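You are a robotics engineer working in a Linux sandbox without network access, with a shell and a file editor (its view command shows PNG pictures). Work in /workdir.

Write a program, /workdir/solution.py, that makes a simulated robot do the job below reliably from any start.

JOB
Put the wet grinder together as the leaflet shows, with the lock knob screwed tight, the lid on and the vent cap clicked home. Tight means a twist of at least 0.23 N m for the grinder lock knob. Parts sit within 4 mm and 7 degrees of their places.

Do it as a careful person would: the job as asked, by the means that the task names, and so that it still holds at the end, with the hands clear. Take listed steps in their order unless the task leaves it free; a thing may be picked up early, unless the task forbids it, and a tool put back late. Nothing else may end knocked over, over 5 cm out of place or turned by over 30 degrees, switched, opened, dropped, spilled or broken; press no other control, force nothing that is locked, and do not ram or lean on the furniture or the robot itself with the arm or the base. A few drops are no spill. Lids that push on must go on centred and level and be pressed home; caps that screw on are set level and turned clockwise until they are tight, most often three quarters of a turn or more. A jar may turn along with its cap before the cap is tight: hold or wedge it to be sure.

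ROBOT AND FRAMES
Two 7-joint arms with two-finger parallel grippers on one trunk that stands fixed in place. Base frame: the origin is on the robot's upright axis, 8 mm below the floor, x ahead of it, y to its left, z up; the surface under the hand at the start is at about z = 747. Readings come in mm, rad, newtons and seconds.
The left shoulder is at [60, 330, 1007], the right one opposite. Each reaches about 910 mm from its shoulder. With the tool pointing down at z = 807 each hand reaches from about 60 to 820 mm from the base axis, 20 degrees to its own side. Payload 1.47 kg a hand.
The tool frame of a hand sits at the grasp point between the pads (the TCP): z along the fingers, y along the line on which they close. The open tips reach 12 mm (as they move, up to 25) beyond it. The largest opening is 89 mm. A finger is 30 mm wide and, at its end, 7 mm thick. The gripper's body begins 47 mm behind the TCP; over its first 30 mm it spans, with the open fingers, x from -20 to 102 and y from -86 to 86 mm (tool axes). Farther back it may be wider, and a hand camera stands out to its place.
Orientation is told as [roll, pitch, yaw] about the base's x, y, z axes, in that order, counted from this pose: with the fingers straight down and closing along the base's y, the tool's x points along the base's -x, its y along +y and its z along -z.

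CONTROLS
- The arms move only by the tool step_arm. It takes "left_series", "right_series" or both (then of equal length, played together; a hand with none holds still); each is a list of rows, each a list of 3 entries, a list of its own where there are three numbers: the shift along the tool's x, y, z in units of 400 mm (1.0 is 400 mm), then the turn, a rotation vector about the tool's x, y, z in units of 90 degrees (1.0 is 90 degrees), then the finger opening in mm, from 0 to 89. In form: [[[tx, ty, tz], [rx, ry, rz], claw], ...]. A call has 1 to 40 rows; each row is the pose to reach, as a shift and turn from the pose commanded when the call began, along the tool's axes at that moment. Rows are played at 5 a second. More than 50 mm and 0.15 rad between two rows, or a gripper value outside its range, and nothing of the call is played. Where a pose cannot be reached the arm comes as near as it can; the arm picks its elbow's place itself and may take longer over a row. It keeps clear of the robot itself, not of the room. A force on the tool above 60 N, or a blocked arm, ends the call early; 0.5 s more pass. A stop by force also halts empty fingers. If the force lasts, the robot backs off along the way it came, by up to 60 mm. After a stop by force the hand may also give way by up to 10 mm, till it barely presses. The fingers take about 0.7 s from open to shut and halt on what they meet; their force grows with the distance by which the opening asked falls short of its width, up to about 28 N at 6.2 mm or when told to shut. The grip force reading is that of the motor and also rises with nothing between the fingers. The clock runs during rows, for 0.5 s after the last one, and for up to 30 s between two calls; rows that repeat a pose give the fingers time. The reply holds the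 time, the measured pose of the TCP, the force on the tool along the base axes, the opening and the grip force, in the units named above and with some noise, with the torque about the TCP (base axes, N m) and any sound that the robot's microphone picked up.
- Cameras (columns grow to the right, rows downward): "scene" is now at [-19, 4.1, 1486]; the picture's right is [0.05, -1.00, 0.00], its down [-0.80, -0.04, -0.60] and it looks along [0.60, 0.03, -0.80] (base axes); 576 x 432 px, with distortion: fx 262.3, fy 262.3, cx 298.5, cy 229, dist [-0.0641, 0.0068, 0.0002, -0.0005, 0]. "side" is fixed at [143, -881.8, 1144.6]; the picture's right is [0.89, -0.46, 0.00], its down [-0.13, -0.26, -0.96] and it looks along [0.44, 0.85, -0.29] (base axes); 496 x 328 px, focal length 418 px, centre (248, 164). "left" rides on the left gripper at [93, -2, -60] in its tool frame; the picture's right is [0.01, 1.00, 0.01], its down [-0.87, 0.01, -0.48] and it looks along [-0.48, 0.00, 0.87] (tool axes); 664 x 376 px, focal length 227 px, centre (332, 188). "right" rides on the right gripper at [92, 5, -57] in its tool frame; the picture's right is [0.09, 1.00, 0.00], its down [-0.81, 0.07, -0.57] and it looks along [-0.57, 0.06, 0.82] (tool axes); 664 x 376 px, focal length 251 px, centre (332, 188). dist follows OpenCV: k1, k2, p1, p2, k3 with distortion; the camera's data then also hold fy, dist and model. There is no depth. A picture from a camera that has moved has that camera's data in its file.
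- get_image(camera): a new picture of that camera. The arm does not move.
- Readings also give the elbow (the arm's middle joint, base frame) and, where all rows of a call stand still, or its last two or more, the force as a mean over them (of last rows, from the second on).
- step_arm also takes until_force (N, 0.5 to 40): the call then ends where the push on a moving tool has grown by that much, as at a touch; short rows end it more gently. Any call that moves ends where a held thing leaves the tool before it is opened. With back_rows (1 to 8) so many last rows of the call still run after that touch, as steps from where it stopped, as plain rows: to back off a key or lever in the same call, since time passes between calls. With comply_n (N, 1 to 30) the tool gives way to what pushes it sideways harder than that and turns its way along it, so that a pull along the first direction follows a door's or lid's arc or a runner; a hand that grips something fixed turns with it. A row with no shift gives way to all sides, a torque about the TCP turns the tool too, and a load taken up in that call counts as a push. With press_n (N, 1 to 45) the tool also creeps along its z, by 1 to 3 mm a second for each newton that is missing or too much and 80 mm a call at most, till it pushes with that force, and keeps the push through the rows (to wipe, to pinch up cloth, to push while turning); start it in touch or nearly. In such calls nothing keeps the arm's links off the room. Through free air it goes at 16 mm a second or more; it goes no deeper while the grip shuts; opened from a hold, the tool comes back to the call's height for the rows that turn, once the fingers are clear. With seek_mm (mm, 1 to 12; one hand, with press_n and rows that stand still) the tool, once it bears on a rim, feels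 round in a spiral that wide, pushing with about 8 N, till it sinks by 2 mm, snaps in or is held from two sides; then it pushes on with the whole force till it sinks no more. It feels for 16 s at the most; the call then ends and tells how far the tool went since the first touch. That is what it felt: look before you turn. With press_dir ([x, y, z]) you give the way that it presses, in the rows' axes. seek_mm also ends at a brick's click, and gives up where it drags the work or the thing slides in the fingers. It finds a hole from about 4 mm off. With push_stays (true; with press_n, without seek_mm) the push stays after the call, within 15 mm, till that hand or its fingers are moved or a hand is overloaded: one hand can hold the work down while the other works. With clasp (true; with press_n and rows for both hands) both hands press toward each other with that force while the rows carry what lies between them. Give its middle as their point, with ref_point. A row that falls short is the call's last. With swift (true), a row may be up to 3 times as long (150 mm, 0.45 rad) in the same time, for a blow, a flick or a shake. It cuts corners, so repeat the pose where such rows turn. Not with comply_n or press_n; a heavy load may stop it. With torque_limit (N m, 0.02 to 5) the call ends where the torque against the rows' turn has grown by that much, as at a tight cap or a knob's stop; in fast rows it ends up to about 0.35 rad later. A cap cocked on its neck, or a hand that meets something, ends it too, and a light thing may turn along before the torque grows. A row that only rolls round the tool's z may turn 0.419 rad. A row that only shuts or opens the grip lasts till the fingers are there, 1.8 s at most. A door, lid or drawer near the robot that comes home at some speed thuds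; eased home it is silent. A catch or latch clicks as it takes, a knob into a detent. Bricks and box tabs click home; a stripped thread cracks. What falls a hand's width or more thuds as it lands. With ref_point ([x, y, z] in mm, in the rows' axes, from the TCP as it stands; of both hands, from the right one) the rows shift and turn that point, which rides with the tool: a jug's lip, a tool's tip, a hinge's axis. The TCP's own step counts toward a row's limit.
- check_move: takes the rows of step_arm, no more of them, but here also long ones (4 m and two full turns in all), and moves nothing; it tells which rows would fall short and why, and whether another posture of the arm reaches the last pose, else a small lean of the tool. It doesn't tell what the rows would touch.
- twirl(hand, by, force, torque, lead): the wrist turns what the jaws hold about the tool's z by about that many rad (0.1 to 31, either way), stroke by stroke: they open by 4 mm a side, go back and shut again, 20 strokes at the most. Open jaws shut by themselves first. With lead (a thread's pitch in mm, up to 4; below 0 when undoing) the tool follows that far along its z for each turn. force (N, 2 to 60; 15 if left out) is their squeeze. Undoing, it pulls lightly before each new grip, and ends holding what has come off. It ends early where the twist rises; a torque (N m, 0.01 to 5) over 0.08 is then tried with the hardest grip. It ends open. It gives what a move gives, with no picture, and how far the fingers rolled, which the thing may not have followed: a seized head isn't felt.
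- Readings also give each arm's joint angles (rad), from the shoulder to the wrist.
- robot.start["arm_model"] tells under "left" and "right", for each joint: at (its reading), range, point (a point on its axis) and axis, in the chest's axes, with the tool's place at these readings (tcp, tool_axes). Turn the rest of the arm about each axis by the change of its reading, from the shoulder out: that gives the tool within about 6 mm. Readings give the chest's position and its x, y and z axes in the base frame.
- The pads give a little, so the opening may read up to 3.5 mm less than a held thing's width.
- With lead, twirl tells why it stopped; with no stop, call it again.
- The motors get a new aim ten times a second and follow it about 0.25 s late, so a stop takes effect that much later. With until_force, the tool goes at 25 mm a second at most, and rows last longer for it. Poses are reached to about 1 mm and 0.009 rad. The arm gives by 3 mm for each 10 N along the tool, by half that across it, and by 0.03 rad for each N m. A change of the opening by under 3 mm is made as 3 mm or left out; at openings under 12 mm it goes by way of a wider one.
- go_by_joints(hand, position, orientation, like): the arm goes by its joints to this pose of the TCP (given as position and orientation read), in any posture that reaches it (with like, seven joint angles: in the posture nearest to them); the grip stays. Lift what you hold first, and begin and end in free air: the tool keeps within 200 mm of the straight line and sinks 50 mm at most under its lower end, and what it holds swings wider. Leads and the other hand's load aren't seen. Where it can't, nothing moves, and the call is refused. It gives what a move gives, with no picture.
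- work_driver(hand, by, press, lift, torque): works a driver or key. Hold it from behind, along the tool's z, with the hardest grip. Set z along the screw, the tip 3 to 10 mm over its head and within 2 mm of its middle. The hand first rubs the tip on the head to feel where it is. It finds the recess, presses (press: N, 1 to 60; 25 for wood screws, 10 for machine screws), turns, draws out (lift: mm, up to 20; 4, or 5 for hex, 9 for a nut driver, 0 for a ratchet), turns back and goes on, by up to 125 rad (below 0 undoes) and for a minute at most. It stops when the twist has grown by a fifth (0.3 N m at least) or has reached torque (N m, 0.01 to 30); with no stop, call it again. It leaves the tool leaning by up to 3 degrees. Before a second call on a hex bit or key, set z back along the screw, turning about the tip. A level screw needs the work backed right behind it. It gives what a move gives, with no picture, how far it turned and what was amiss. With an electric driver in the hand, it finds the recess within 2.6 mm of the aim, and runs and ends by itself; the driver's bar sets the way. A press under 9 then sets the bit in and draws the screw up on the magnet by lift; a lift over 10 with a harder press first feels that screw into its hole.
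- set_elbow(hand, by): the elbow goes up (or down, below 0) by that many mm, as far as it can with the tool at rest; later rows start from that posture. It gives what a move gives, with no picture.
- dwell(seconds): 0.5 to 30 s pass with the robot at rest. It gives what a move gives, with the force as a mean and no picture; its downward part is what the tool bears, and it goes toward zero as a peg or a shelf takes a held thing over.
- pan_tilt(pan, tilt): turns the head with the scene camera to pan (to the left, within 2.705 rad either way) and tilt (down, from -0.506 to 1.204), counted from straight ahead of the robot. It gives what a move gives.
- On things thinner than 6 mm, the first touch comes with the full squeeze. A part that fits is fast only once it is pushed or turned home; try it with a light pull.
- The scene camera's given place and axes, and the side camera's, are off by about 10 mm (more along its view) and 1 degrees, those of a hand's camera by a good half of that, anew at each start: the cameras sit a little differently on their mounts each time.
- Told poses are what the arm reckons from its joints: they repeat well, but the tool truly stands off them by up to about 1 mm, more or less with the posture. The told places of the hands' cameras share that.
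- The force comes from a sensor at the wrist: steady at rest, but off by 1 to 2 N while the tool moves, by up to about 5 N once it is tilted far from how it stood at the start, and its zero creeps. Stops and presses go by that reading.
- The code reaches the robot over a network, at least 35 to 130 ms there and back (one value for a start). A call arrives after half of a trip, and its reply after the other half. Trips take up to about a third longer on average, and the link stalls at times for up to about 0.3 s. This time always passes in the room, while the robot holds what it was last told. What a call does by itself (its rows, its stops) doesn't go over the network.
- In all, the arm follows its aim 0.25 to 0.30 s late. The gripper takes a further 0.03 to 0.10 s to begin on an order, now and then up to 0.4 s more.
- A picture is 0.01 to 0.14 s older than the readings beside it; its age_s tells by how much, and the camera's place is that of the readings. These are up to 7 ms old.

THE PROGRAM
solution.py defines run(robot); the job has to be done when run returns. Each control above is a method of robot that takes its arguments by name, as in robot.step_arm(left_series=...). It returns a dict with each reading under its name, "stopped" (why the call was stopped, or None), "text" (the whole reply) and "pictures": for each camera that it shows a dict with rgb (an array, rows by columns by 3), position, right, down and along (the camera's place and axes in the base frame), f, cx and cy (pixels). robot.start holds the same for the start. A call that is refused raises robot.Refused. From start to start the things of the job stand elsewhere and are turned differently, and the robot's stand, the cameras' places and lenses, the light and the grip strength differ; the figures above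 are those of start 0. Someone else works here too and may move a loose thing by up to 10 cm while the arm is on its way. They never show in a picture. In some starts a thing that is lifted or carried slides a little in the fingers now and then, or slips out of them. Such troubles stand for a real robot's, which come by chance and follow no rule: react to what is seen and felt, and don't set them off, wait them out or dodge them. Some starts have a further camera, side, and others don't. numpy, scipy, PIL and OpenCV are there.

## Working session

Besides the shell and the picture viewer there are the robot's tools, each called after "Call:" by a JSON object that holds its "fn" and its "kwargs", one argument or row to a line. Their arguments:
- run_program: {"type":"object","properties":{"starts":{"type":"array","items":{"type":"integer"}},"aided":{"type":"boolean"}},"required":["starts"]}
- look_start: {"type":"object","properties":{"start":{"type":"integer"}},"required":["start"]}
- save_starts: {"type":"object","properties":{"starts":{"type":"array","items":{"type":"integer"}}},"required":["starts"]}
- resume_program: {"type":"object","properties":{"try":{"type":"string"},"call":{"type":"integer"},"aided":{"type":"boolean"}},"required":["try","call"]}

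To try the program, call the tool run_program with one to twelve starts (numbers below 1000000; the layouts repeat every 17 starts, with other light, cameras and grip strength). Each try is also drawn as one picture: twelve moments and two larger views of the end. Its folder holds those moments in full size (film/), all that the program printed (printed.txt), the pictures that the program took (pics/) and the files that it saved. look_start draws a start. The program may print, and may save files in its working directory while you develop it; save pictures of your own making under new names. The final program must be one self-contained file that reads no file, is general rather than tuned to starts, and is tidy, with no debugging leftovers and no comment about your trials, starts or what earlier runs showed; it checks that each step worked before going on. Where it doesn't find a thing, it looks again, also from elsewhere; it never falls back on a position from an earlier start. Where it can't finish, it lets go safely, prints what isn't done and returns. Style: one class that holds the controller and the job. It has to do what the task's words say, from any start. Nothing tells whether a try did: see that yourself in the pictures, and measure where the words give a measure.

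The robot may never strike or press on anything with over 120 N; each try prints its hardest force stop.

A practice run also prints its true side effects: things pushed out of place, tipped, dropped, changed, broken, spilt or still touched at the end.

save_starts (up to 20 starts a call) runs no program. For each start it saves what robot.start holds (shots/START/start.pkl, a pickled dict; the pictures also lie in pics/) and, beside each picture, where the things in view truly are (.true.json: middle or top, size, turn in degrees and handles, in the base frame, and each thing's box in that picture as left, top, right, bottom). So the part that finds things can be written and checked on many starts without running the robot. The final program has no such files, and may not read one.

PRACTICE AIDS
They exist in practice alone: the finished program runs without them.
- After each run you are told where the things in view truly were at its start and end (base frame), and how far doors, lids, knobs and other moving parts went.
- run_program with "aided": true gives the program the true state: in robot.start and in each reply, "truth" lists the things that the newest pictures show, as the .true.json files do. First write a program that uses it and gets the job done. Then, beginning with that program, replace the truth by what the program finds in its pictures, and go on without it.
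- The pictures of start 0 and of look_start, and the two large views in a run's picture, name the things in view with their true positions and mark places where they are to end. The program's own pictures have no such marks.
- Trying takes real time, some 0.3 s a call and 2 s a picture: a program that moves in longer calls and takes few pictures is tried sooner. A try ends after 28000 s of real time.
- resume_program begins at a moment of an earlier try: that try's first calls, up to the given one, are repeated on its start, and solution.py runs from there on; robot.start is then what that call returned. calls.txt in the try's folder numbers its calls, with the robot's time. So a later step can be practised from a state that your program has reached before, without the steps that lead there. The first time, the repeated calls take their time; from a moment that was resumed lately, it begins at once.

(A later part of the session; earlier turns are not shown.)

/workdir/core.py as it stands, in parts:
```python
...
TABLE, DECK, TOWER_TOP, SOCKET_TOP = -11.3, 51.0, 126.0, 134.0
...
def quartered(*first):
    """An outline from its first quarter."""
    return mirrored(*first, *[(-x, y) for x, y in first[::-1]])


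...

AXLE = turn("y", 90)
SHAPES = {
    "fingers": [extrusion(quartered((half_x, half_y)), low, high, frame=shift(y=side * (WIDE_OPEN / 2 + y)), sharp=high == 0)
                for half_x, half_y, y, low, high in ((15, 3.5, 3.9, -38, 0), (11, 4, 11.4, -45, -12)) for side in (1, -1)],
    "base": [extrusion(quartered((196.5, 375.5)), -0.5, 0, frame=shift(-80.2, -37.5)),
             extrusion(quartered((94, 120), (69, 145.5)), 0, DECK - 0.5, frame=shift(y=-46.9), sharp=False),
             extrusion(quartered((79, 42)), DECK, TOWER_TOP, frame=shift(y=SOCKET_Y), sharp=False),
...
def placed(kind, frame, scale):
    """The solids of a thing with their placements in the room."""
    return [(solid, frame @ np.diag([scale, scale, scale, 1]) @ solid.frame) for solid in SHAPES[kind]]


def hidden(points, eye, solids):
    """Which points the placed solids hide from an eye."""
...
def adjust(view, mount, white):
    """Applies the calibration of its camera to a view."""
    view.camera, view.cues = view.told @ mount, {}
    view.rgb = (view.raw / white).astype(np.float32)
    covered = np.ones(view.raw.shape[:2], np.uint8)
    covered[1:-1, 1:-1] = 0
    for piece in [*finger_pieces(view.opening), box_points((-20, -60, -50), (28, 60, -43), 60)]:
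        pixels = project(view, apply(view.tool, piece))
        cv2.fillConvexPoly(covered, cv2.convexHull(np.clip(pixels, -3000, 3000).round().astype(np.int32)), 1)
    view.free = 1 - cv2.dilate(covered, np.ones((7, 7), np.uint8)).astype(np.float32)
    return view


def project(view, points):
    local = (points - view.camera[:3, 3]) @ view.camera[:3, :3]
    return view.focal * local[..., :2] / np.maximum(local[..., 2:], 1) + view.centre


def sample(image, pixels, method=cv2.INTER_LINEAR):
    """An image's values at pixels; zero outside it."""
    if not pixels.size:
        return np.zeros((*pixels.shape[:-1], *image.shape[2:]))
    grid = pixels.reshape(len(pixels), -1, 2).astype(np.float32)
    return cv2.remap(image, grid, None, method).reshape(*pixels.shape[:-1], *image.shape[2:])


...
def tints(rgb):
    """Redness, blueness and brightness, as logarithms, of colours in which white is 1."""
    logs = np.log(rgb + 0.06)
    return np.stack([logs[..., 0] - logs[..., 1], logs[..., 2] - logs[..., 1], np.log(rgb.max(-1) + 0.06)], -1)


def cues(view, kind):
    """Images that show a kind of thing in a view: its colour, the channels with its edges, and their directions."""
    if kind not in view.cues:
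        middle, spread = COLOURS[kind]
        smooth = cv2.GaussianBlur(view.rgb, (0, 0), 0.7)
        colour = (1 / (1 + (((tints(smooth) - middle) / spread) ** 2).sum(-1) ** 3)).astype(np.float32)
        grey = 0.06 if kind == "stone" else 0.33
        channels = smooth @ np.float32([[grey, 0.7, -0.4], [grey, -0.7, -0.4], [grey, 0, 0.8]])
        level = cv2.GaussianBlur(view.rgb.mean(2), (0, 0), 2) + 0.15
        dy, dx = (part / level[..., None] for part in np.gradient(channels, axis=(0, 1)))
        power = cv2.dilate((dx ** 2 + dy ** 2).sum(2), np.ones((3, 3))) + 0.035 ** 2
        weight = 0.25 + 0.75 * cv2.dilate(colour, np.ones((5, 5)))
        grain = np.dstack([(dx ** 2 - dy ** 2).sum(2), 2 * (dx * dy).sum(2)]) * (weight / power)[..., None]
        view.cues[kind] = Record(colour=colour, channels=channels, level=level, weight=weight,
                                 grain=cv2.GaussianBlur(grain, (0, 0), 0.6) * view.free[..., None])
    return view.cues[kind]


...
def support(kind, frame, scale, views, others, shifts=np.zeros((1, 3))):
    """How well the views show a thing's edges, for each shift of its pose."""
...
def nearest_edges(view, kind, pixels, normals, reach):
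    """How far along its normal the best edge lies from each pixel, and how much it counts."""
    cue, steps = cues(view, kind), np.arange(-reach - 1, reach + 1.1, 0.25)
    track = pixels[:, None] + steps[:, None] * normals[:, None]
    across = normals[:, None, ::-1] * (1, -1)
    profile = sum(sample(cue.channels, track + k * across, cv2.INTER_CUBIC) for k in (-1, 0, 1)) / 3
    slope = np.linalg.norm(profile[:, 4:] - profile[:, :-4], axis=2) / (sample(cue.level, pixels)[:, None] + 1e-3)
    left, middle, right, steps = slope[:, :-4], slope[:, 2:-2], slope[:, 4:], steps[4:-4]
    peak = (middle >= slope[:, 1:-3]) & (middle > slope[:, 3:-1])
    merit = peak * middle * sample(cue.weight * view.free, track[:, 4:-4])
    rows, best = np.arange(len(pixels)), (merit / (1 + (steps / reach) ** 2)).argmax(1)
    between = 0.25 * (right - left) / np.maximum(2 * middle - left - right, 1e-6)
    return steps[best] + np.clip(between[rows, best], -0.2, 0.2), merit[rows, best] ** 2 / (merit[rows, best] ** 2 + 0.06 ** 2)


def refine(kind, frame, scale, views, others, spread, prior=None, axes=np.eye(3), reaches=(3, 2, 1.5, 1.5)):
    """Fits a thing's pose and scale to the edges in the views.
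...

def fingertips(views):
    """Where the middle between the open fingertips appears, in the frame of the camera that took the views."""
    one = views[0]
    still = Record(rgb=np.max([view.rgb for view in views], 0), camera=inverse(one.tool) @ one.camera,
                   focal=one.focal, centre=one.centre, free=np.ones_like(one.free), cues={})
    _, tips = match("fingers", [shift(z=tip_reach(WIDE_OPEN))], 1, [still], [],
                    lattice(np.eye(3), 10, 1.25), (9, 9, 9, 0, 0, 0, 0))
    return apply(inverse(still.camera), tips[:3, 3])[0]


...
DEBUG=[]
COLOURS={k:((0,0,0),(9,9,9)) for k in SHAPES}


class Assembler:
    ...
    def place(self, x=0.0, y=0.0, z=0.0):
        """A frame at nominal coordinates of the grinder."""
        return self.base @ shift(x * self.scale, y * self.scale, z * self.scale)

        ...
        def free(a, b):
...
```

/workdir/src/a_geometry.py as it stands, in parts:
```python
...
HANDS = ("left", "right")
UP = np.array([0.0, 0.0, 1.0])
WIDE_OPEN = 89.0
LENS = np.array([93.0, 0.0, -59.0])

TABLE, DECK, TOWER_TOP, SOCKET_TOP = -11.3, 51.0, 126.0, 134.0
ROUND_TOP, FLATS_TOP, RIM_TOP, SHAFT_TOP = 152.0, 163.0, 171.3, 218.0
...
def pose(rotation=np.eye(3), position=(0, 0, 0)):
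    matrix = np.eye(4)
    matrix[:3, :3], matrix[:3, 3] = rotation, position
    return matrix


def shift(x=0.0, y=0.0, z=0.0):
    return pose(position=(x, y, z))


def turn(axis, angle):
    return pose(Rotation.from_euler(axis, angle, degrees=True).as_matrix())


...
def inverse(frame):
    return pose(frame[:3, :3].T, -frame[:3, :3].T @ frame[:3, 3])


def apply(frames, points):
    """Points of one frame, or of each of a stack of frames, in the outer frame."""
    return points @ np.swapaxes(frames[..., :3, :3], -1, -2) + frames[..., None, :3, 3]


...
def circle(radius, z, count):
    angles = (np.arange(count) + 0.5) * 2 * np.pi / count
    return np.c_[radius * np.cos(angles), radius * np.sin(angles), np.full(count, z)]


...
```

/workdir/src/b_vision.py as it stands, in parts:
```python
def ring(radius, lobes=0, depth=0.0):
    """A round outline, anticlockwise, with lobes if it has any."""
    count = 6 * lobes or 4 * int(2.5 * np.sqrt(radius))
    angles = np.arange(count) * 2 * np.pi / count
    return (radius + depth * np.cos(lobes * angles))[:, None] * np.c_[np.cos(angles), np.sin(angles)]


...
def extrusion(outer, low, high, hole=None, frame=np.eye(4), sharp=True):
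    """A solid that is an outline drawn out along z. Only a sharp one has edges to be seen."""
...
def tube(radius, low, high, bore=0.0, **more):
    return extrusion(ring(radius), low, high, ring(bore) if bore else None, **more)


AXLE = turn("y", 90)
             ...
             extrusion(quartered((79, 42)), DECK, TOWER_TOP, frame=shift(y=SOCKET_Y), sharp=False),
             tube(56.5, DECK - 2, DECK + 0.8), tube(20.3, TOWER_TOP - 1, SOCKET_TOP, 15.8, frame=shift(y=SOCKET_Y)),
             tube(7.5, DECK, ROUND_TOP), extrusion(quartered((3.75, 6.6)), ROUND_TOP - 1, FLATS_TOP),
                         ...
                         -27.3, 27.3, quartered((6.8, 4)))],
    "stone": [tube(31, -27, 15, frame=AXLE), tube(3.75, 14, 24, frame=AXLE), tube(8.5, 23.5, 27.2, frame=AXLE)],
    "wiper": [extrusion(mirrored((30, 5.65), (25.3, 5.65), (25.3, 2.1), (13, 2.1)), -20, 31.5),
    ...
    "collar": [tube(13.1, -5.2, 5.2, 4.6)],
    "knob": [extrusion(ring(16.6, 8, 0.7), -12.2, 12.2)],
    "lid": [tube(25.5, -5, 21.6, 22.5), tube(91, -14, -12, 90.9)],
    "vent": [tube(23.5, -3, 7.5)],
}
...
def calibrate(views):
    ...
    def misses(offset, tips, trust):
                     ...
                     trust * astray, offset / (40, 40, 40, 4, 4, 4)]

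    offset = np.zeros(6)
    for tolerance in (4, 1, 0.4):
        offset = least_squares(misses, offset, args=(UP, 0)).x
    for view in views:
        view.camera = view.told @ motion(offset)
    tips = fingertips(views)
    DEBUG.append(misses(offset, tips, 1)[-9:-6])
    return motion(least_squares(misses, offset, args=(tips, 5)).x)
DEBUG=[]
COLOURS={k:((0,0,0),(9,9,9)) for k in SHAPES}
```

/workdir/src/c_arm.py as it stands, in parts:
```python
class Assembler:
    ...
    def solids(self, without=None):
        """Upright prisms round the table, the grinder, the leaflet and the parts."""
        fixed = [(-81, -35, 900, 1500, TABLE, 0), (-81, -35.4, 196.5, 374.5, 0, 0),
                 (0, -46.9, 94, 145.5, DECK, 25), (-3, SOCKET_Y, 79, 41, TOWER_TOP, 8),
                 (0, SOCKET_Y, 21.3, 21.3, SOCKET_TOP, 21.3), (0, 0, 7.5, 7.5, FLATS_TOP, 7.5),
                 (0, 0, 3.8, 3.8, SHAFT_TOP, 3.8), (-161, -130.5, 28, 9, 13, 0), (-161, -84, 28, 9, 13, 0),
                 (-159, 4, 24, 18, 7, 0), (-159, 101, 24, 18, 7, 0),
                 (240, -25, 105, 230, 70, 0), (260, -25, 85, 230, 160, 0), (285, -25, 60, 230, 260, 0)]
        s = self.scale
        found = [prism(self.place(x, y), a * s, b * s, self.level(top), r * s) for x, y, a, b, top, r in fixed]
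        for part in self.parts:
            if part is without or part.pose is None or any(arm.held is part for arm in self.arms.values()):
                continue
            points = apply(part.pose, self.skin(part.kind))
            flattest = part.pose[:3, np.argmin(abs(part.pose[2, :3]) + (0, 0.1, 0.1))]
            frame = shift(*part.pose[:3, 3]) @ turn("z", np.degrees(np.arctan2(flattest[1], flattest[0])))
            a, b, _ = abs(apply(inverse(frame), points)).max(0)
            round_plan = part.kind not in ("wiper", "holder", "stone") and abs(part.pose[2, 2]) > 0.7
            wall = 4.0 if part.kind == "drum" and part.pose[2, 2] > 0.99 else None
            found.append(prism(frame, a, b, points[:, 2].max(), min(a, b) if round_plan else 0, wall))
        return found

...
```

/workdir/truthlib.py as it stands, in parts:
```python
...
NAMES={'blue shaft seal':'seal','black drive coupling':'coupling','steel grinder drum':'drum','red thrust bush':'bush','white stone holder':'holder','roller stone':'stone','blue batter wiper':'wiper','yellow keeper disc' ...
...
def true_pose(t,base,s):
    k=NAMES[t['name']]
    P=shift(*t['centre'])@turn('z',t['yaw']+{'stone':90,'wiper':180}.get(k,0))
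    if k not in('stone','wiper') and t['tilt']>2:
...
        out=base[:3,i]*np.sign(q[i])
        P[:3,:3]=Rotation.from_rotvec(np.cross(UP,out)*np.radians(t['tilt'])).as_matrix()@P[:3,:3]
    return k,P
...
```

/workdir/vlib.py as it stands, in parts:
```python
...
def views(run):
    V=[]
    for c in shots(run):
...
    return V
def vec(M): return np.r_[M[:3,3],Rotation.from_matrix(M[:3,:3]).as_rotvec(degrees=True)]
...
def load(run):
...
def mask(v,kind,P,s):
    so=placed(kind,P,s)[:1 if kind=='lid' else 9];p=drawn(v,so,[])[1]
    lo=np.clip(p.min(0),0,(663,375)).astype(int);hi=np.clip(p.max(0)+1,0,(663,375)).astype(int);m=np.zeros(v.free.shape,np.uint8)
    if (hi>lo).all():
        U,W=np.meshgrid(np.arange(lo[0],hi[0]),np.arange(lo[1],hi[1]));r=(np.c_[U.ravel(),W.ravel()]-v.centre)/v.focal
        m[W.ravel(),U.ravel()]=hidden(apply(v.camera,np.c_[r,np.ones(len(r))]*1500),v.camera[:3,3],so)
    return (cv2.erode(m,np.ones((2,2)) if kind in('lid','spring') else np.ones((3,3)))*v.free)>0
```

```bash
cd /workdir && cat vlib.py truthlib.py tr.py t5.py t7.py build.py; ls runs shots; cat lg.sh sv.py
```

```text
import pickle,os,time,sys
from truthlib import *
from sl import shots
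from mont import mont
import tr
def toolof(c):
    h=c['cam'];return pose(Rotation.from_euler('xyz',c['state'][h+'_orientation']).as_matrix()@np.diag([-1.,1,-1]),c['state'][h+'_position'])
def views(run):
    V=[]
    for c in shots(run):
        v=adjust(make_view(c,c['cam'],toolof(c),c['state'][c['cam']+'_opening']),pose(),np.full(3,200.));v.tag=c.get('tag','');v.cam=c['cam'];v.truth=c.get('truth') or [];V.append(v)
    return V
def vec(M): return np.r_[M[:3,3],Rotation.from_matrix(M[:3,:3]).as_rotvec(degrees=True)]
def overlay(v,things,others=[],size=360,margin=10,gain=220,full=False):
    P=[drawn(v,placed(*t),others)[1] for t in things];A=np.vstack(P)
    if full or not len(A): lo,k,W,H=np.zeros(2),size/376,int(size*664/376),size
    else:
        A=A[sample(v.free,A)>.5] if (sample(v.free,A)>.5).any() else A
        c=(A.max(0)+A.min(0))/2;r=np.ptp(A,axis=0).max()/2+margin;lo=c-r;k=size/2/r;W=H=size
    M=np.array([[k,0,-lo[0]*k],[0,k,-lo[1]*k]])
    im=np.clip(v.rgb[...,::-1],0,2)**.75*gain
    i=np.clip(cv2.warpAffine(im,M,(W,H),flags=cv2.INTER_CUBIC),0,255).astype(np.uint8)
    f=(cv2.warpAffine(v.free,M,(W,H))>.5).astype(np.uint8);i[cv2.dilate(f,np.ones((2,2)))>f]=(255,128,0)
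    for p in P:
        if len(p):
            for q in (p[sample(v.free,p)>.5]-lo)*k: cv2.circle(i,(int(round(q[0])),int(round(q[1]))),1,(255,0,255),-1)
    return i
def load(run):
    V=views(run)
    if os.path.exists(f'runs/{run}/cal.pkl'): M,F,s=pickle.load(open(f'runs/{run}/cal.pkl','rb'))[:3];S=[v for v in V if 'survey' in v.tag]
    else:
        M={'right':motion(np.r_[-3.14,-4.54,4.4,-0.117,-0.261,-0.204]),'left':motion(np.r_[-0.5,1.485,-4.87,0.046,-0.257,0.03])};F,s=shift(660.1,5.85,759)@turn('z',-1),1.0
        S=views('012_start0')[3:9]
    W={}
    for h in HANDS:
        c=[]
        for v in S:
            if v.cam==h:
                adjust(v,M[h],np.ones(3));p=project(v,apply(F,circle(42*s,52*s,24)));c.append(sample(v.rgb,p)[sample(v.free,p)>.9])
        W[h]=np.median(np.vstack(c),0)
    for v in V: adjust(v,M[v.cam],W[v.cam])
    return V,F,s
def mask(v,kind,P,s):
    so=placed(kind,P,s)[:1 if kind=='lid' else 9];p=drawn(v,so,[])[1]
    lo=np.clip(p.min(0),0,(663,375)).astype(int);hi=np.clip(p.max(0)+1,0,(663,375)).astype(int);m=np.zeros(v.free.shape,np.uint8)
    if (hi>lo).all():
        U,W=np.meshgrid(np.arange(lo[0],hi[0]),np.arange(lo[1],hi[1]));r=(np.c_[U.ravel(),W.ravel()]-v.centre)/v.focal
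        m[W.ravel(),U.ravel()]=hidden(apply(v.camera,np.c_[r,np.ones(len(r))]*1500),v.camera[:3,3],so)
    return (cv2.erode(m,np.ones((2,2)) if kind in('lid','spring') else np.ones((3,3)))*v.free)>0
import numpy as np
from core import *
np.set_printoptions(precision=2,suppress=True,linewidth=170)
NAMES={'blue shaft seal':'seal','black drive coupling':'coupling','steel grinder drum':'drum','red thrust bush':'bush','white stone holder':'holder','roller stone':'stone','blue batter wiper':'wiper','yellow keeper disc':'keeper','pressure spring':'spring','brass spring collar':'collar','grinder lock knob':'knob','clear grinder lid':'lid','white vent cap':'vent'}
def true_base(T):
    s=np.mean([t['size'][0]/n for t in T for k,n in (('drum',176.3),('lid',182),('base',291),('board',749)) if t['name'].endswith(k)])
    for t in T:
        if t['name'].endswith('base'): return shift(*t['centre'][:2],t['centre'][2]-109.3*s)@turn('z',t['yaw']+90)@shift(0,46.9*s),s
    for t in T:
        if t['name'].endswith('board'): return shift(*t['centre'][:2],t['centre'][2]-.9*s)@turn('z',t['yaw']+90)@shift(80.2*s,37.5*s),s
    st=[t for t in T if t['name']=='roller stone'];c=np.mean([t['centre'] for t in st],0)
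    yaw=np.mean([(t['yaw']+90)%180-90 for t in st])
    return shift(c[0],c[1],c[2]-31*s)@turn('z',yaw)@shift(159*s,-52.4*s),s
def true_pose(t,base,s):
    k=NAMES[t['name']]
    P=shift(*t['centre'])@turn('z',t['yaw']+{'stone':90,'wiper':180}.get(k,0))
    if k not in('stone','wiper') and t['tilt']>2:
        q=(inverse(base)@P)[:2,3]/s+(80.2,37.5);e=abs(q)-(196.5,374.5);i=np.argmax(e)
        out=base[:3,i]*np.sign(q[i])
        P[:3,:3]=Rotation.from_rotvec(np.cross(UP,out)*np.radians(t['tilt'])).as_matrix()@P[:3,:3]
    return k,P
def desc(T):
    z=T[:3,2];return f"{T[:3,3].round(1)} az {np.degrees(np.arctan2(T[0,1],-T[1,1])):.0f} lean {np.degrees(np.arcsin(T[2,0])):.0f} roll {np.degrees(np.arcsin(T[2,1])):.0f}"
import json,glob,pickle
import numpy as np
def things(s):
    out={}
    for f in sorted(glob.glob(f'shots/{s}/pics/000_*.true.json')):
        for t in json.load(open(f))['things']:
            out[(t['name'],tuple(t['centre']))]=t
    return [out[k] for k in sorted(out)]
if __name__=='__main__':
    rows={}
    for s in range(17):
        for t in things(s):
            rows.setdefault(t['name'],[]).append((s,t))
    for n,r in rows.items():
        print(n)
        print('; '.join(f"{s}:{[int(x) for x in t['centre']]} {[int(x) for x in t['size']]} y{int(t['yaw'])} t{t['tilt']}".replace(', ',',') for s,t in r))
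from vlib import *
import core
R=[];ims=[]
for run in ('019_start1','017_start1','019_start3','019_start4','019_start5','017_start2','017_start7','017_start10'):
    V=[v for v in views(run) if 'survey' in v.tag];st=int(run.split('start')[1])
    M={h:calibrate([v for v in V if v.cam==h]) for h in HANDS}
    for v in V: adjust(v,M[v.cam],np.full(3,200.))
    B,s=true_base(tr.things(st));t=time.time()
    F,s2=refine('base',B,s,V,[],(9,9,9,0,0,3,.03),reaches=(4,3,2,1.5,1.5))
    print(run,vec(M['left']),vec(M['right']),'\n   ',round(s,3),vec(inverse(B)@F),round(s2,4),round(time.time()-t,1))
    print('   ',np.array([vec(inverse(F)@refine('base',F,s2,[v],[],(9,9,0,0,0,0,0))[0])[:2] for v in V]).round(1).tolist())
    pickle.dump((M,F,s2),open(f'runs/{run}/cal.pkl','wb'))
    full=SHAPES['base'];r=[]
    for i in (0,3,4,5,7):
        SHAPES['base']=full;oth=placed('base',F,s2);SHAPES['base']=[full[i]]
        c=apply(full[i].frame,UP*full[i].high)[0]
        G,k=refine('base',F,s2,V,oth[:i]+oth[i+1:] if i!=3 else oth[2:3]+oth[5:],(9,9,9 if i!=5 else 0,0,0,1 if i==0 else 0,.05 if i<5 else 0),reaches=(2,1.5,1.5))
        r.append(np.r_[apply(inverse(F)@G,c*k)[0]/s2-c,100*(k/s2-1)])
    SHAPES['base']=full;R.append(r)
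print(np.mean(R,0));print(np.std(R,0));print(np.array(DEBUG).T,np.median(DEBUG,0))
from vlib import *
ims=[];lab=[]
for run in ('012_start0','013','015','016'):
    V,F,s=load(run)
    for v in V:
        kind,what=v.tag.split()[:2]
        if what not in('above','lifted') or (run=='015' and kind=='lid'): continue
        P=min([true_pose(t,F,s)[1] for t in v.truth if NAMES.get(t['name'])==kind],key=lambda P:np.linalg.norm((P-v.tool)[:2,3]))
        yaws={'coupling':(0,8,15,23),'knob':(0,11,22,34)}.get(kind,(0,))
        sc,G=match(kind,[P@turn('z',a) for a in yaws],s,[v],[],lattice(np.eye(3)[:2],3,1),(3,3,.5,1,1,5,0))
        G2,k=refine(kind,G,s,[v],[],(3,3,0,1,1,5,.05))
        print(v.tag,round(sc,2),vec(inverse(P)@G),round(k,3))
        ims.append(overlay(v,[(kind,G,s)],size=280));lab.append(v.tag)
mont(ims,7,'v/a.png',lab)
import glob
s=''.join(open(f).read() for f in sorted(glob.glob('/workdir/src/*.py')))
open('/workdir/core.py','w').write(s)
runs:
002_start0
003_start0
004_start0
005_start0
007_start0
008_start0
009_start0
010_start0
011_start0
012_start0
013_start0
014_start0
015_start0
016_start0
017_start1
017_start10
017_start2
017_start7
018_start1
018_start10
018_start2
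019_start1
019_start3
019_start4
019_start5
020_start3

shots:
0
1
10
11
12
13
14
15
16
17
18
2
3
34
35
4
5
51
52
6
7
8
9
#!/bin/bash
# run from-regex to-regex
f=/workdir/runs/$1/log.txt; [ -f $f ] || f=$(ls /workdir/runs/$1*/log.txt | head -1)
sed -n "/$2/,/$3/p" $f | sed -E "s/stopped in row ([0-9]+) \([a-z ]*\): the force on the tool changed[a-z ;]*/STOP\1/; s/\{'until_force': ([0-9.]*)\}/u\1/; s/step_ //; s/ lean / /; s/ roll / /; s/, /,/g; s/  +/ /g" | cut -c1-${4:-170}
import sys,pickle,cv2,numpy as np
from mont import mont
# run tags cols scale crop out
run,tags,cols,sc,crop,out=sys.argv[1:7]
from sl import shots
S=shots(run)
ims=[];lab=[]
for k,c in enumerate(S):
    if any(t in c['tag'] for t in tags.split(',') if not t.isdigit()) or str(k) in tags.split(',') or tags=='all':
        i=c['rgb'][...,::-1]
        if crop!='-':
            a,b,cc,d=map(int,crop.split(','));i=i[b:d,a:cc]
        ims.append(cv2.resize(i,None,fx=float(sc),fy=float(sc),interpolation=cv2.INTER_CUBIC if float(sc)>=1 else cv2.INTER_AREA));lab.append(f"{k} {c['tag']}")
mont(ims,int(cols),out,lab)
```

```bash
cd /workdir && python - <<'E'
import re
p='src/b_vision.py';s=open(p).read()
s=s.replace('tube(56.5, DECK - 2, DECK + 0.8), tube(20.3, TOWER_TOP - 1, SOCKET_TOP, 15.8,','tube(56.5, DECK - 2, DECK + 0.8), tube(20.7, TOWER_TOP - 1, SOCKET_TOP, 16.2,')
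s=s.replace('"stone": [tube(31, -27, 15, frame=AXLE), tube(3.75, 14, 24, frame=AXLE)','"stone": [tube(31, -26, 14, frame=AXLE), tube(3.75, 13, 24, frame=AXLE)')
s=s.replace('"knob": [extrusion(ring(16.6, 8, 0.7), -12.2, 12.2)]','"knob": [extrusion(ring(16.4, 8, 0.7), -12.2, 12.0)]')
s=s.replace('"lid": [tube(25.5, -5, 21.6, 22.5)','"lid": [tube(25.5, 1, 21.6, 22.5)').replace('"vent": [tube(23.5, -3, 7.5)]','"vent": [tube(23.5, -7.5, 7.5)]')
s=s.replace('    DEBUG.append(misses(offset, tips, 1)[-9:-6])\n','').replace('DEBUG=[]\n','')
open(p,'w').write(s)
p='src/c_arm.py';s=open(p).read()
s=s.replace('(-81, -35.4, 196.5, 374.5, 0, 0)','(-80.2, -37.5, 198, 377, 0, 0)')
open(p,'w').write(s)
E
python build.py; cat mont.py sl.py; python sv.py 019_start5 survey 3 0.8 - v/a.png
```

```text
import sys,cv2,numpy as np,glob,os
def mont(ims,cols,out,labels=None):
    h=max(i.shape[0] for i in ims);w=max(i.shape[1] for i in ims)
    rows=(len(ims)+cols-1)//cols
    M=np.zeros((rows*h,cols*w,3),np.uint8)
    for k,i in enumerate(ims):
        r,c=divmod(k,cols);M[r*h:r*h+i.shape[0],c*w:c*w+i.shape[1]]=i if i.ndim==3 else i[...,None]
        if labels: cv2.putText(M,str(labels[k]),(c*w+3,r*h+14),0,.5,(0,255,255),1)
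    cv2.imwrite(out,M)
if __name__=='__main__':
    # out cols scale crop(x0,y0,x1,y1 or -) files
    out,cols,sc,crop=sys.argv[1:5];fs=sys.argv[5:]
    ims=[]
    for f in fs:
        i=cv2.imread(f)
        if crop!='-':
            a,b,c,d=map(int,crop.split(','));i=i[b:d,a:c]
        ims.append(cv2.resize(i,None,fx=float(sc),fy=float(sc),interpolation=cv2.INTER_CUBIC if float(sc)>=1 else cv2.INTER_AREA))
    mont(ims,int(cols),out,[os.path.basename(f)[:-4] for f in fs])
import pickle,glob
def shots(run):
    f=open((glob.glob(f'/workdir/runs/{run}/shots.pkl')+sorted(glob.glob(f'/workdir/runs/{run}*/shots.pkl')))[0],'rb');S=[]
    while True:
        try: c=pickle.load(f)
        except (EOFError,pickle.UnpicklingError): return S
        S+=c if isinstance(c,list) else [c]
```

View /workdir/v/a.png

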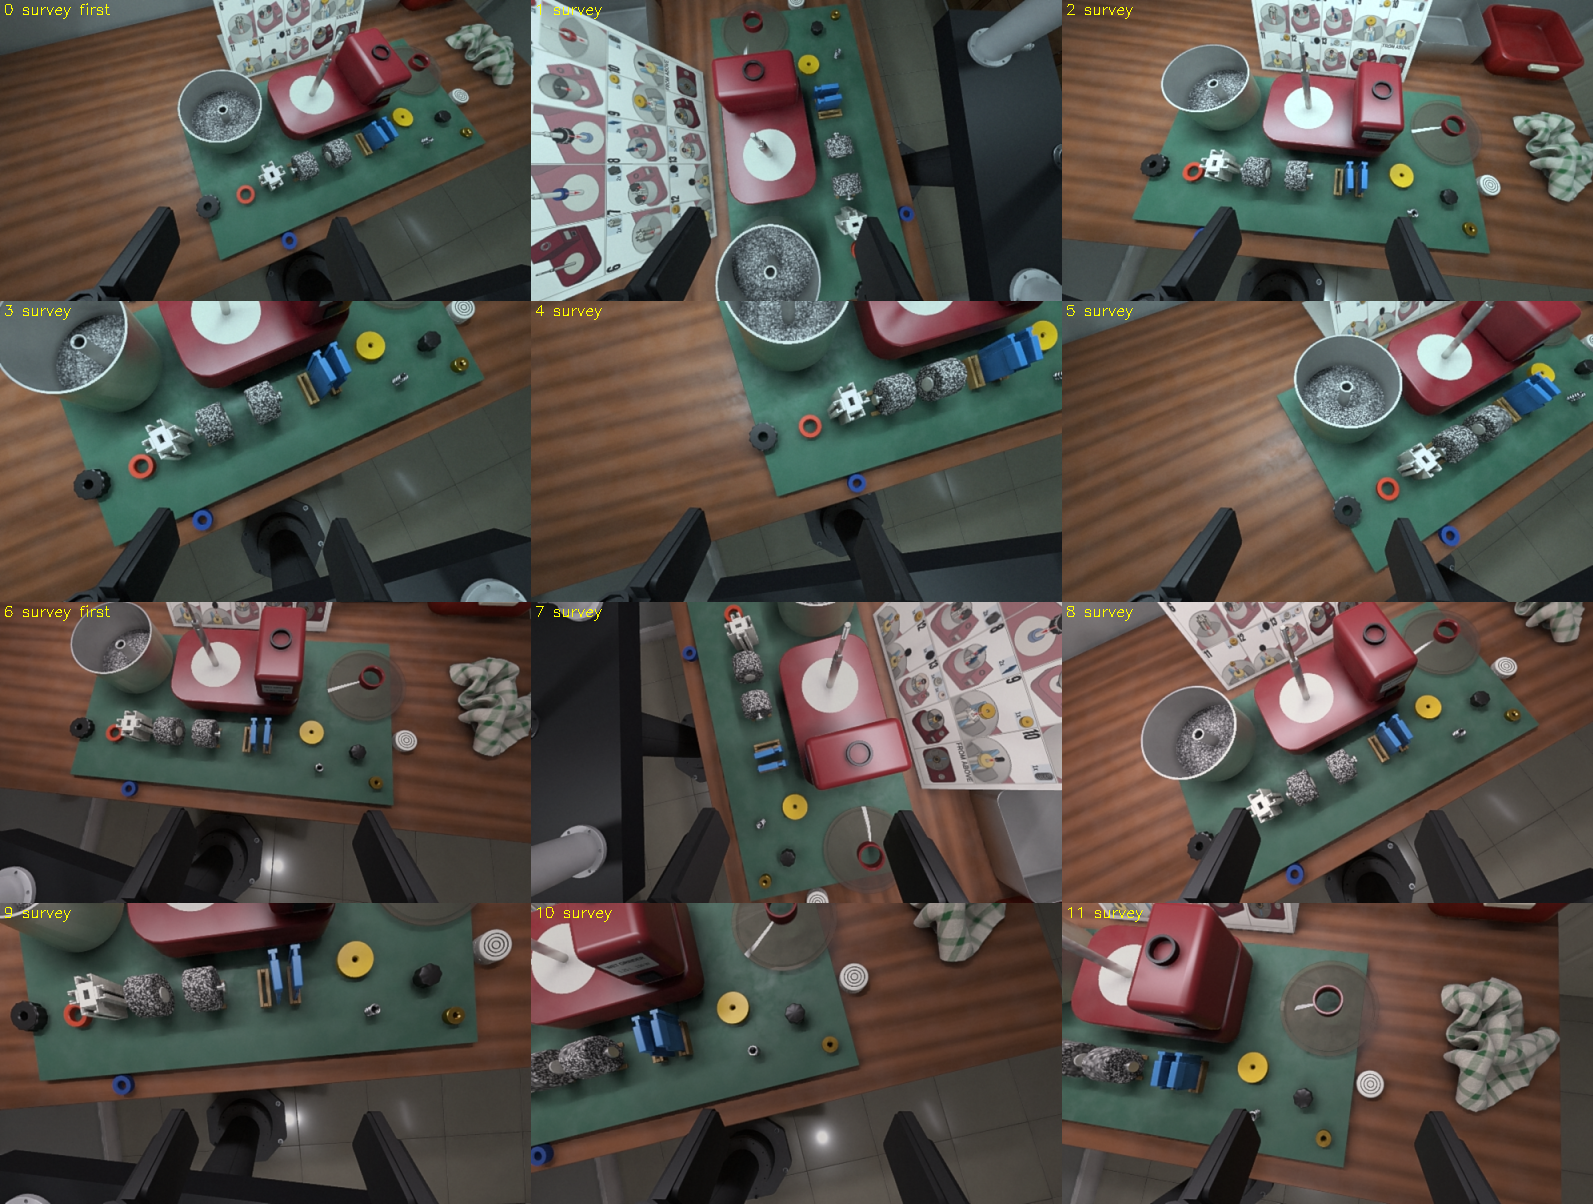

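```bash
cd /workdir && cat > t9.py <<'E'
from vlib import *
D={}
RUNS=('019_start1','019_start3','019_start4','019_start5','017_start2','017_start7','017_start10','012_start0','013','015','016')
for run in RUNS:
    V,F,s=load(run)
    for v in V:
        w=v.tag.split()
        close=len(w)>1 and w[1] in('above','lifted')
        if not('survey' in v.tag or close): continue
        T=tints(cv2.GaussianBlur(v.rgb,(0,0),.7))
        things=[true_pose(t,F,s) for t in v.truth if t['name'] in NAMES]
        for k,P in things:
            if close and k!=w[0]: continue
            oth=placed('base',F,s)[1:]+[x for k2,P2 in things if P2 is not P and k2!='lid' for x in placed(k2,P2,s)]
            top=apply(P,UP*KINDS[k].half[2]*s)
            if hidden(np.vstack([top,P[:3,3]]),v.camera[:3,3],oth).any(): continue
            try: m=mask(v,k,P,s)
            except ValueError: continue
            if m.sum()>8: D.setdefault(k,[]).append((run,v.cam,w[1] if close else 'survey',T[m]))
        if not close:
            for k,pts in (('board',[(x,y,0) for x in(-260,-230) for y in range(-300,300,30)]),('table',[(x,y,-11) for x in(-200,-100,0) for y in (420,450,-520)]),('base',[(x,y,51) for x in(-70,70) for y in(-60,-30,0,30,60)])):
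                p=project(v,apply(F,np.array(pts,float)*s));ok=sample(v.free,p)>.9
                if ok.sum()>3: D.setdefault(k,[]).append((run,v.cam,'survey',sample(T.astype(np.float32),p)[ok]))
pickle.dump(D,open('v/col.pkl','wb'))
for k,L in D.items():
    for what in('survey','above','lifted'):
        M=np.array([np.median(t,0) for r,c,w,t in L if w==what])
        if len(M): print(f'{k:9}{what:7}',len(M),'med',np.median(M,0),'lo',np.percentile(M,4,0),'hi',np.percentile(M,96,0),'in',np.median([(np.percentile(t,85,0)-np.percentile(t,15,0))/2 for r,c,w,t in L if w==what],0))
E
python t9.py
```

```text
seal     survey  62 med [-0.36  0.58 -0.35] lo [-0.42  0.51 -0.54] hi [-0.29  0.64 -0.18] in [0.05 0.04 0.22]
seal     above   21 med [-0.29  0.57 -0.4 ] lo [-0.35  0.53 -0.87] hi [-0.27  0.62 -0.15] in [0.02 0.02 0.1 ]
seal     lifted  7 med [-0.3   0.53 -0.95] lo [-0.31  0.47 -1.28] hi [-0.24  0.57 -0.46] in [0.03 0.04 0.29]
coupling survey  61 med [ 0.01  0.01 -1.3 ] lo [-0.02 -0.04 -1.5 ] hi [ 0.04  0.06 -0.75] in [0.04 0.04 0.21]
coupling above   11 med [ 0.01  0.02 -1.49] lo [-0.01 -0.02 -1.61] hi [ 0.03  0.02 -1.29] in [0.02 0.02 0.15]
coupling lifted  6 med [ 0.    0.01 -1.65] lo [-0.01 -0.01 -1.73] hi [ 0.03  0.02 -1.58] in [0.03 0.03 0.27]
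drum     survey  65 med [ 0.   -0.   -0.78] lo [-0.18 -0.15 -0.99] hi [ 0.05  0.06 -0.5 ] in [0.07 0.05 0.17]
drum     above   11 med [ 0.01 -0.   -0.77] lo [ 0.   -0.02 -0.83] hi [ 0.04  0.01 -0.69] in [0.01 0.02 0.2 ]
drum     lifted  6 med [ 0.01 -0.01 -0.72] lo [ 0.   -0.03 -0.85] hi [ 0.04  0.   -0.67] in [0.01 0.02 0.15]
bush     survey  51 med [ 0.84 -0.18 -0.15] lo [ 0.67 -0.52 -0.63] hi [0.95 0.03 0.06] in [0.07 0.04 0.23]
bush     above   7 med [ 0.79 -0.23 -0.15] lo [ 0.74 -0.43 -0.38] hi [ 0.94  0.08 -0.02] in [0.04 0.03 0.14]
bush     lifted  3 med [ 0.72 -0.31 -0.56] lo [ 0.65 -0.42 -0.7 ] hi [ 0.93 -0.21 -0.36] in [0.14 0.1  0.3 ]
holder   survey  70 med [ 0.   -0.02 -0.34] lo [-0.01 -0.06 -0.89] hi [0.03 0.03 0.01] in [0.01 0.02 0.37]
holder   above   3 med [-0.   -0.02 -0.24] lo [-0.   -0.02 -0.26] hi [-0.   -0.02  0.03] in [0.01 0.02 0.34]
holder   lifted  1 med [ 0.   -0.01  0.05] lo [ 0.   -0.01  0.05] hi [ 0.   -0.01  0.05] in [0.01 0.02 0.33]
stone    survey  158 med [ 0.    0.01 -0.61] lo [-0.01 -0.02 -0.92] hi [ 0.05  0.06 -0.37] in [0.01 0.01 0.35]
stone    above   3 med [ 0.02 -0.01 -0.96] lo [ 0.01 -0.01 -1.01] hi [ 0.02 -0.   -0.86] in [0.02 0.03 0.39]
stone    lifted  2 med [ 0.02 -0.01 -1.18] lo [ 0.02 -0.02 -1.26] hi [ 0.02 -0.   -1.09] in [0.02 0.03 0.4 ]
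wiper    survey  141 med [-0.52  0.33 -0.58] lo [-0.68  0.26 -0.82] hi [-0.36  0.4   0.09] in [0.09 0.04 0.4 ]
wiper    above   2 med [-0.47  0.28 -0.2 ] lo [-0.5   0.28 -0.43] hi [-0.43  0.29  0.04] in [0.15 0.04 0.38]
wiper    lifted  2 med [-0.46  0.28 -0.47] lo [-0.49  0.28 -0.56] hi [-0.42  0.28 -0.38] in [0.22 0.07 0.39]
spring   survey  58 med [-0.03  0.02 -0.65] lo [-0.07 -0.02 -0.91] hi [-0.    0.05 -0.4 ] in [0.04 0.03 0.3 ]
spring   above   1 med [-0.03  0.01 -0.76] lo [-0.03  0.01 -0.76] hi [-0.03  0.01 -0.76] in [0.04 0.07 0.44]
spring   lifted  1 med [-0.05 -0.11 -1.21] lo [-0.05 -0.11 -1.21] hi [-0.05 -0.11 -1.21] in [0.11 0.07 0.4 ]
collar   survey  56 med [ 0.22 -0.74 -0.47] lo [ 0.17 -0.85 -0.84] hi [ 0.27 -0.57 -0.16] in [0.04 0.1  0.23]
collar   above   1 med [ 0.28 -0.73 -0.62] lo [ 0.28 -0.73 -0.62] hi [ 0.28 -0.73 -0.62] in [0.02 0.07 0.1 ]
collar   lifted  1 med [ 0.28 -0.74 -1.18] lo [ 0.28 -0.74 -1.18] hi [ 0.28 -0.74 -1.18] in [0.11 0.09 0.27]
lid      survey  54 med [ 0.64 -0.   -0.88] lo [ 0.23 -0.13 -1.02] hi [ 0.81  0.14 -0.59] in [0.24 0.06 0.26]
lid      above   2 med [ 0.74  0.04 -0.6 ] lo [ 0.73  0.04 -0.63] hi [ 0.75  0.04 -0.58] in [0.24 0.12 0.37]
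lid      lifted  1 med [ 0.69 -0.03 -0.84] lo [ 0.69 -0.03 -0.84] hi [ 0.69 -0.03 -0.84] in [0.24 0.13 0.41]
knob     survey  60 med [-0.01 -0.   -1.34] lo [-0.11 -0.07 -1.56] hi [ 0.09  0.05 -1.01] in [0.1  0.06 0.26]
knob     above   1 med [ 0.01 -0.   -1.11] lo [ 0.01 -0.   -1.11] hi [ 0.01 -0.   -1.11] in [0.03 0.03 0.18]
knob     lifted  1 med [ 0.01 -0.   -1.22] lo [ 0.01 -0.   -1.22] hi [ 0.01 -0.   -1.22] in [0.04 0.07 0.33]
vent     survey  63 med [-0.   -0.01 -0.09] lo [-0.02 -0.02 -0.46] hi [0.03 0.01 0.04] in [0.01 0.01 0.17]
vent     above   1 med [-0.   -0.01 -0.04] lo [-0.   -0.01 -0.04] hi [-0.   -0.01 -0.04] in [0.01 0.01 0.24]
vent     lifted  1 med [ 0.   -0.02 -0.22] lo [ 0.   -0.02 -0.22] hi [ 0.   -0.02 -0.22] in [0.01 0.02 0.36]
board    survey  84 med [-0.31 -0.14 -0.63] lo [-0.36 -0.2  -0.74] hi [-0.28 -0.09 -0.52] in [0.03 0.01 0.08]
table    survey  44 med [ 0.33 -0.15 -0.5 ] lo [ 0.23 -0.38 -0.66] hi [ 0.46  0.01 -0.24] in [0.03 0.02 0.12]
base     survey  69 med [ 0.58  0.07 -0.27] lo [ 0.32  0.01 -0.4 ] hi [ 0.84  0.14 -0.1 ] in [0.16 0.01 0.06]
keeper   survey  66 med [ 0.16 -0.84 -0.  ] lo [ 0.09 -1.19 -0.18] hi [ 0.21 -0.58  0.09] in [0.01 0.07 0.06]
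keeper   above   1 med [ 0.22 -1.2  -0.12] lo [ 0.22 -1.2  -0.12] hi [ 0.22 -1.2  -0.12] in [0.01 0.06 0.03]
keeper   lifted  1 med [ 0.22 -0.94 -0.17] lo [ 0.22 -0.94 -0.17] hi [ 0.22 -0.94 -0.17] in [0.02 0.22 0.12]
```

```bash
cd /workdir && python - <<'E'
p='src/b_vision.py';s=open(p).read()
s=s.replace("COLOURS={k:((0,0,0),(9,9,9)) for k in SHAPES}\n","").replace("COLOURS={k:((0,0,0),(9,9,9)) for k in SHAPES}","")
s=s.replace('''    "vent": [tube(23.5, -7.5, 7.5)],
}
''','''    "vent": [tube(23.5, -7.5, 7.5)],
}

# The middle and the spread of each thing's redness, blueness and brightness.
COLOURS = {
    **dict.fromkeys(("base", "fingers"), ((0, 0, 0), (9, 9, 9))),
    **dict.fromkeys(("coupling", "knob"), ((0, 0, -1.4), (0.15, 0.13, 0.75))),
    **dict.fromkeys(("disc", "vent"), ((0, 0, -0.05), (0.13, 0.13, 0.6))),
    "housing": ((0.6, 0.07, -0.3), (0.42, 0.13, 0.8)),
    "board": ((-0.31, -0.14, -0.65), (0.17, 0.15, 0.7)),
    "seal": ((-0.34, 0.58, -0.6), (0.22, 0.2, 1.2)),
    "drum": ((0, 0, -0.55), (0.17, 0.15, 0.8)),
    "bush": ((0.85, -0.25, -0.25), (0.32, 0.45, 0.8)),
    "holder": ((0, 0, -0.1), (0.13, 0.13, 0.8)),
    "stone": ((0, 0, -0.8), (0.12, 0.12, 1.1)),
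    "wiper": ((-0.52, 0.3, -0.4), (0.35, 0.18, 1.2)),
    "keeper": ((0.17, -0.95, -0.05), (0.2, 0.55, 0.55)),
    "spring": ((-0.02, 0, -0.6), (0.16, 0.15, 1.1)),
    "collar": ((0.23, -0.78, -0.7), (0.2, 0.33, 0.9)),
    "lid": ((0.72, 0.03, -0.75), (0.37, 0.17, 0.7)),
}
''')
s=s.replace('''        view.cues[kind] = Record(colour=colour, channels=channels, level=level, weight=weight,
                                 grain=cv2.GaussianBlur(grain, (0, 0), 0.6) * view.free[..., None])
    return view.cues[kind]
''','''        view.cues = {kind: Record(colour=colour * view.free, channels=channels, level=level, weight=weight * view.free,
                                  grain=cv2.GaussianBlur(grain, (0, 0), 0.6) * view.free[..., None])}
    return view.cues[kind]


def colour_map(kind, views, points):
    """The share of the views in which each point has the colour of a thing."""
    pixels = [project(view, points) for view in views]
    total = sum(sample(cues(view, kind).colour, at) for view, at in zip(views, pixels))
    return total / (0.2 + sum(sample(view.free, at) for view, at in zip(views, pixels)))


def ring_mean(cells, inner, outer):
    """The mean of a map over a ring round each cell."""
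    steps = np.arange(-(outer // CELL), outer // CELL + 1) * CELL
    radii = np.hypot(steps, steps[:, None])
    kernel = (radii >= inner) & (radii <= outer)
    return cv2.filter2D(cells, -1, kernel / kernel.sum())


def map_points(height):
    """The cells of a level map of the work place."""
    x, y = np.meshgrid(np.arange(200, 950, CELL), np.arange(-720, 720, CELL))
    return np.dstack([x, y, np.full(x.shape, height)])
''')
s=s.replace("sample(cue.weight * view.free, track","sample(cue.weight, track")
s=s.replace('''def fingertips(views):''','''def rough_base(views):
    """The grinder's frame from its white disc on the red housing and from the green board, or None."""
    points = map_points(ROUGH_BOARD + DECK)
    merit = ring_mean(colour_map("disc", views, points), 0, 54) * ring_mean(colour_map("housing", views, points), 62, 82)
    if merit.max() < 0.25:
        return None
    frames = np.array([shift(*points.reshape(-1, 3)[merit.argmax()] - DECK * UP) @ turn("z", yaw) for yaw in range(360)])
    inside, outside = (colour_map("board", views, apply(frames @ BOARD, extrusion(quartered(BOARD_HALF + more), 0, 1).rim @ np.eye(2, 3)))
                       for more in (-15, 35))
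    return frames[(inside.mean(1) - outside.mean(1)).argmax()]


def fine_base(frame, views):
    """The grinder's support, frame and scale, fitted from a rough frame."""
    fits = [refine("base", frame, scale, views, [], (15, 15, 15, 0, 0, 5, 0.05, ), reaches=(12, 9, 7, 5, 3, 2, 1.5, 1.5))
            for scale in (0.98, 1.02, 1.06)]
    return max(((support("base", *fit, views, [])[0], *fit) for fit in fits), key=first)


def white_of(views, base):
    """The colour of the grinder's white disc in the views of one camera."""
    pixels = [project(view, apply(base, circle(35, DECK, 24))) for view in views]
    colours = np.vstack([sample(view.raw, at)[sample(view.free, at) > 0.9] for view, at in zip(views, pixels)])
    return np.median(colours, 0)


def fingertips(views):''').replace("0.05, )","0.05)")
s=s.replace('''"base": [extrusion(quartered((196.5, 375.5)), -0.5, 0, frame=shift(-80.2, -37.5)),''','''"base": [extrusion(quartered(BOARD_HALF), -0.5, 0, frame=BOARD),''')
s=s.replace('''AXLE = turn("y", 90)
''','''AXLE = turn("y", 90)
BOARD, BOARD_HALF = shift(-80.2, -37.5), np.array([196.5, 375.5])
''')
s=s.replace('''    view.rgb = (view.raw / white).astype(np.float32)
''','''    if white is None:
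        palest = view.raw.min(2)
        white = view.raw[palest >= np.percentile(palest, 99)].mean(0)
    view.rgb = (view.raw / white).astype(np.float32)
''')
open(p,'w').write(s)
p='src/a_geometry.py';s=open(p).read()
s=s.replace('''LENS = np.array([93.0, 0.0, -59.0])
''','''LENS = np.array([93.0, 0.0, -59.0])
ROUGH_BOARD, CELL = 753.0, 3.0
''')
open(p,'w').write(s)
E
python build.py; cat > t5.py <<'E'
from vlib import *
import core
for run in ('019_start1','017_start1','019_start3','019_start4','019_start5','017_start2','017_start7','017_start10'):
    V=[v for v in views(run) if 'survey' in v.tag];st=int(run.split('start')[1])
    M,B,s=pickle.load(open(f'runs/{run}/cal.pkl','rb'))[:3]
    for v in V: adjust(v,pose(),None)
    t=time.time();f=[[v for v in V if v.cam==h][0] for h in HANDS]
    out=[]
    for W in (f[:1],f[1:],f):
        R=rough_base(W);out.append(None if R is None else vec(inverse(B)@R)[[0,1,2,5]].round(0))
    W={h:white_of([v for v in V if v.cam==h],R) for h in HANDS}
    for v in V: adjust(v,M[v.cam],W[v.cam])
    R=rough_base(V);t1=time.time()
    sc,F,s2=fine_base(R,V)
    print(run,*out,vec(inverse(B)@R)[[0,1,2,5]].round(1),round(sc,2),vec(inverse(B)@F),round(s2/s,4),round(t1-t,1),round(time.time()-t1,1))
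E
python t5.py
```

```text
019_start1 [0. 4. 3. 3.] [-9.  4.  3.  3.] [-6.  4.  3.  2.] [-2.4  1.   3.4  1.4] 0.49 [-0.01  0.01  0.02 -0.    0.   -0.  ] 1.0 2.4 2.7
017_start1 [-12.  24.   2.   2.] None [-18.  24.   2.   1.] [-1.9  0.9  1.9  2.3] 0.51 [-0.   -0.   -0.01  0.    0.   -0.  ] 1.0 2.4 2.7
019_start3 [-1.  5. 12. -0.] [ 2.  8. 12.  2.] [ 2.  8. 12. -0.] [-4.1  2.2 11.8 -0.5] 0.46 [ 0.    0.01 -0.06 -0.    0.    0.  ] 1.0 2.5 2.7
019_start4 [-5. 13. 12.  1.] [ 3. -3. 12.  1.] [ 1.  6. 12.  1.] [-6.   1.  12.4 -0.2] 0.48 [-0.    0.02  0.03 -0.    0.    0.  ] 1.0 2.5 2.7
019_start5 [ 5.  3. -5.  1.] [ 5.  6. -5.  2.] [ 5.  6. -5.  1.] [ 5.   3.1 -4.9  0.2] 0.5 [-0.    0.01  0.03 -0.   -0.    0.  ] 1.0 2.5 2.6
017_start2 [-2. 18.  8.  0.] None [-2. 18.  8.  0.] [-3.1  3.5  7.7  1.3] 0.48 [-0.01 -0.   -0.04 -0.    0.   -0.  ] 1.0 2.3 2.6
017_start7 None [-8.  8. -2.  2.] [-8.  8. -2. -1.] [ 2.8  1.  -1.7 -2.8] 0.52 [-0.03 -0.06 -0.2   0.    0.   -0.01] 0.9999 2.3 2.6
017_start10 [-3. -1. -3. -1.] None [-0.  2. -3. -1.] [ 2.9  1.9 -2.6 -2. ] 0.51 [ 0.   -0.02  0.02 -0.    0.   -0.  ] 1.0 2.3 2.5
```

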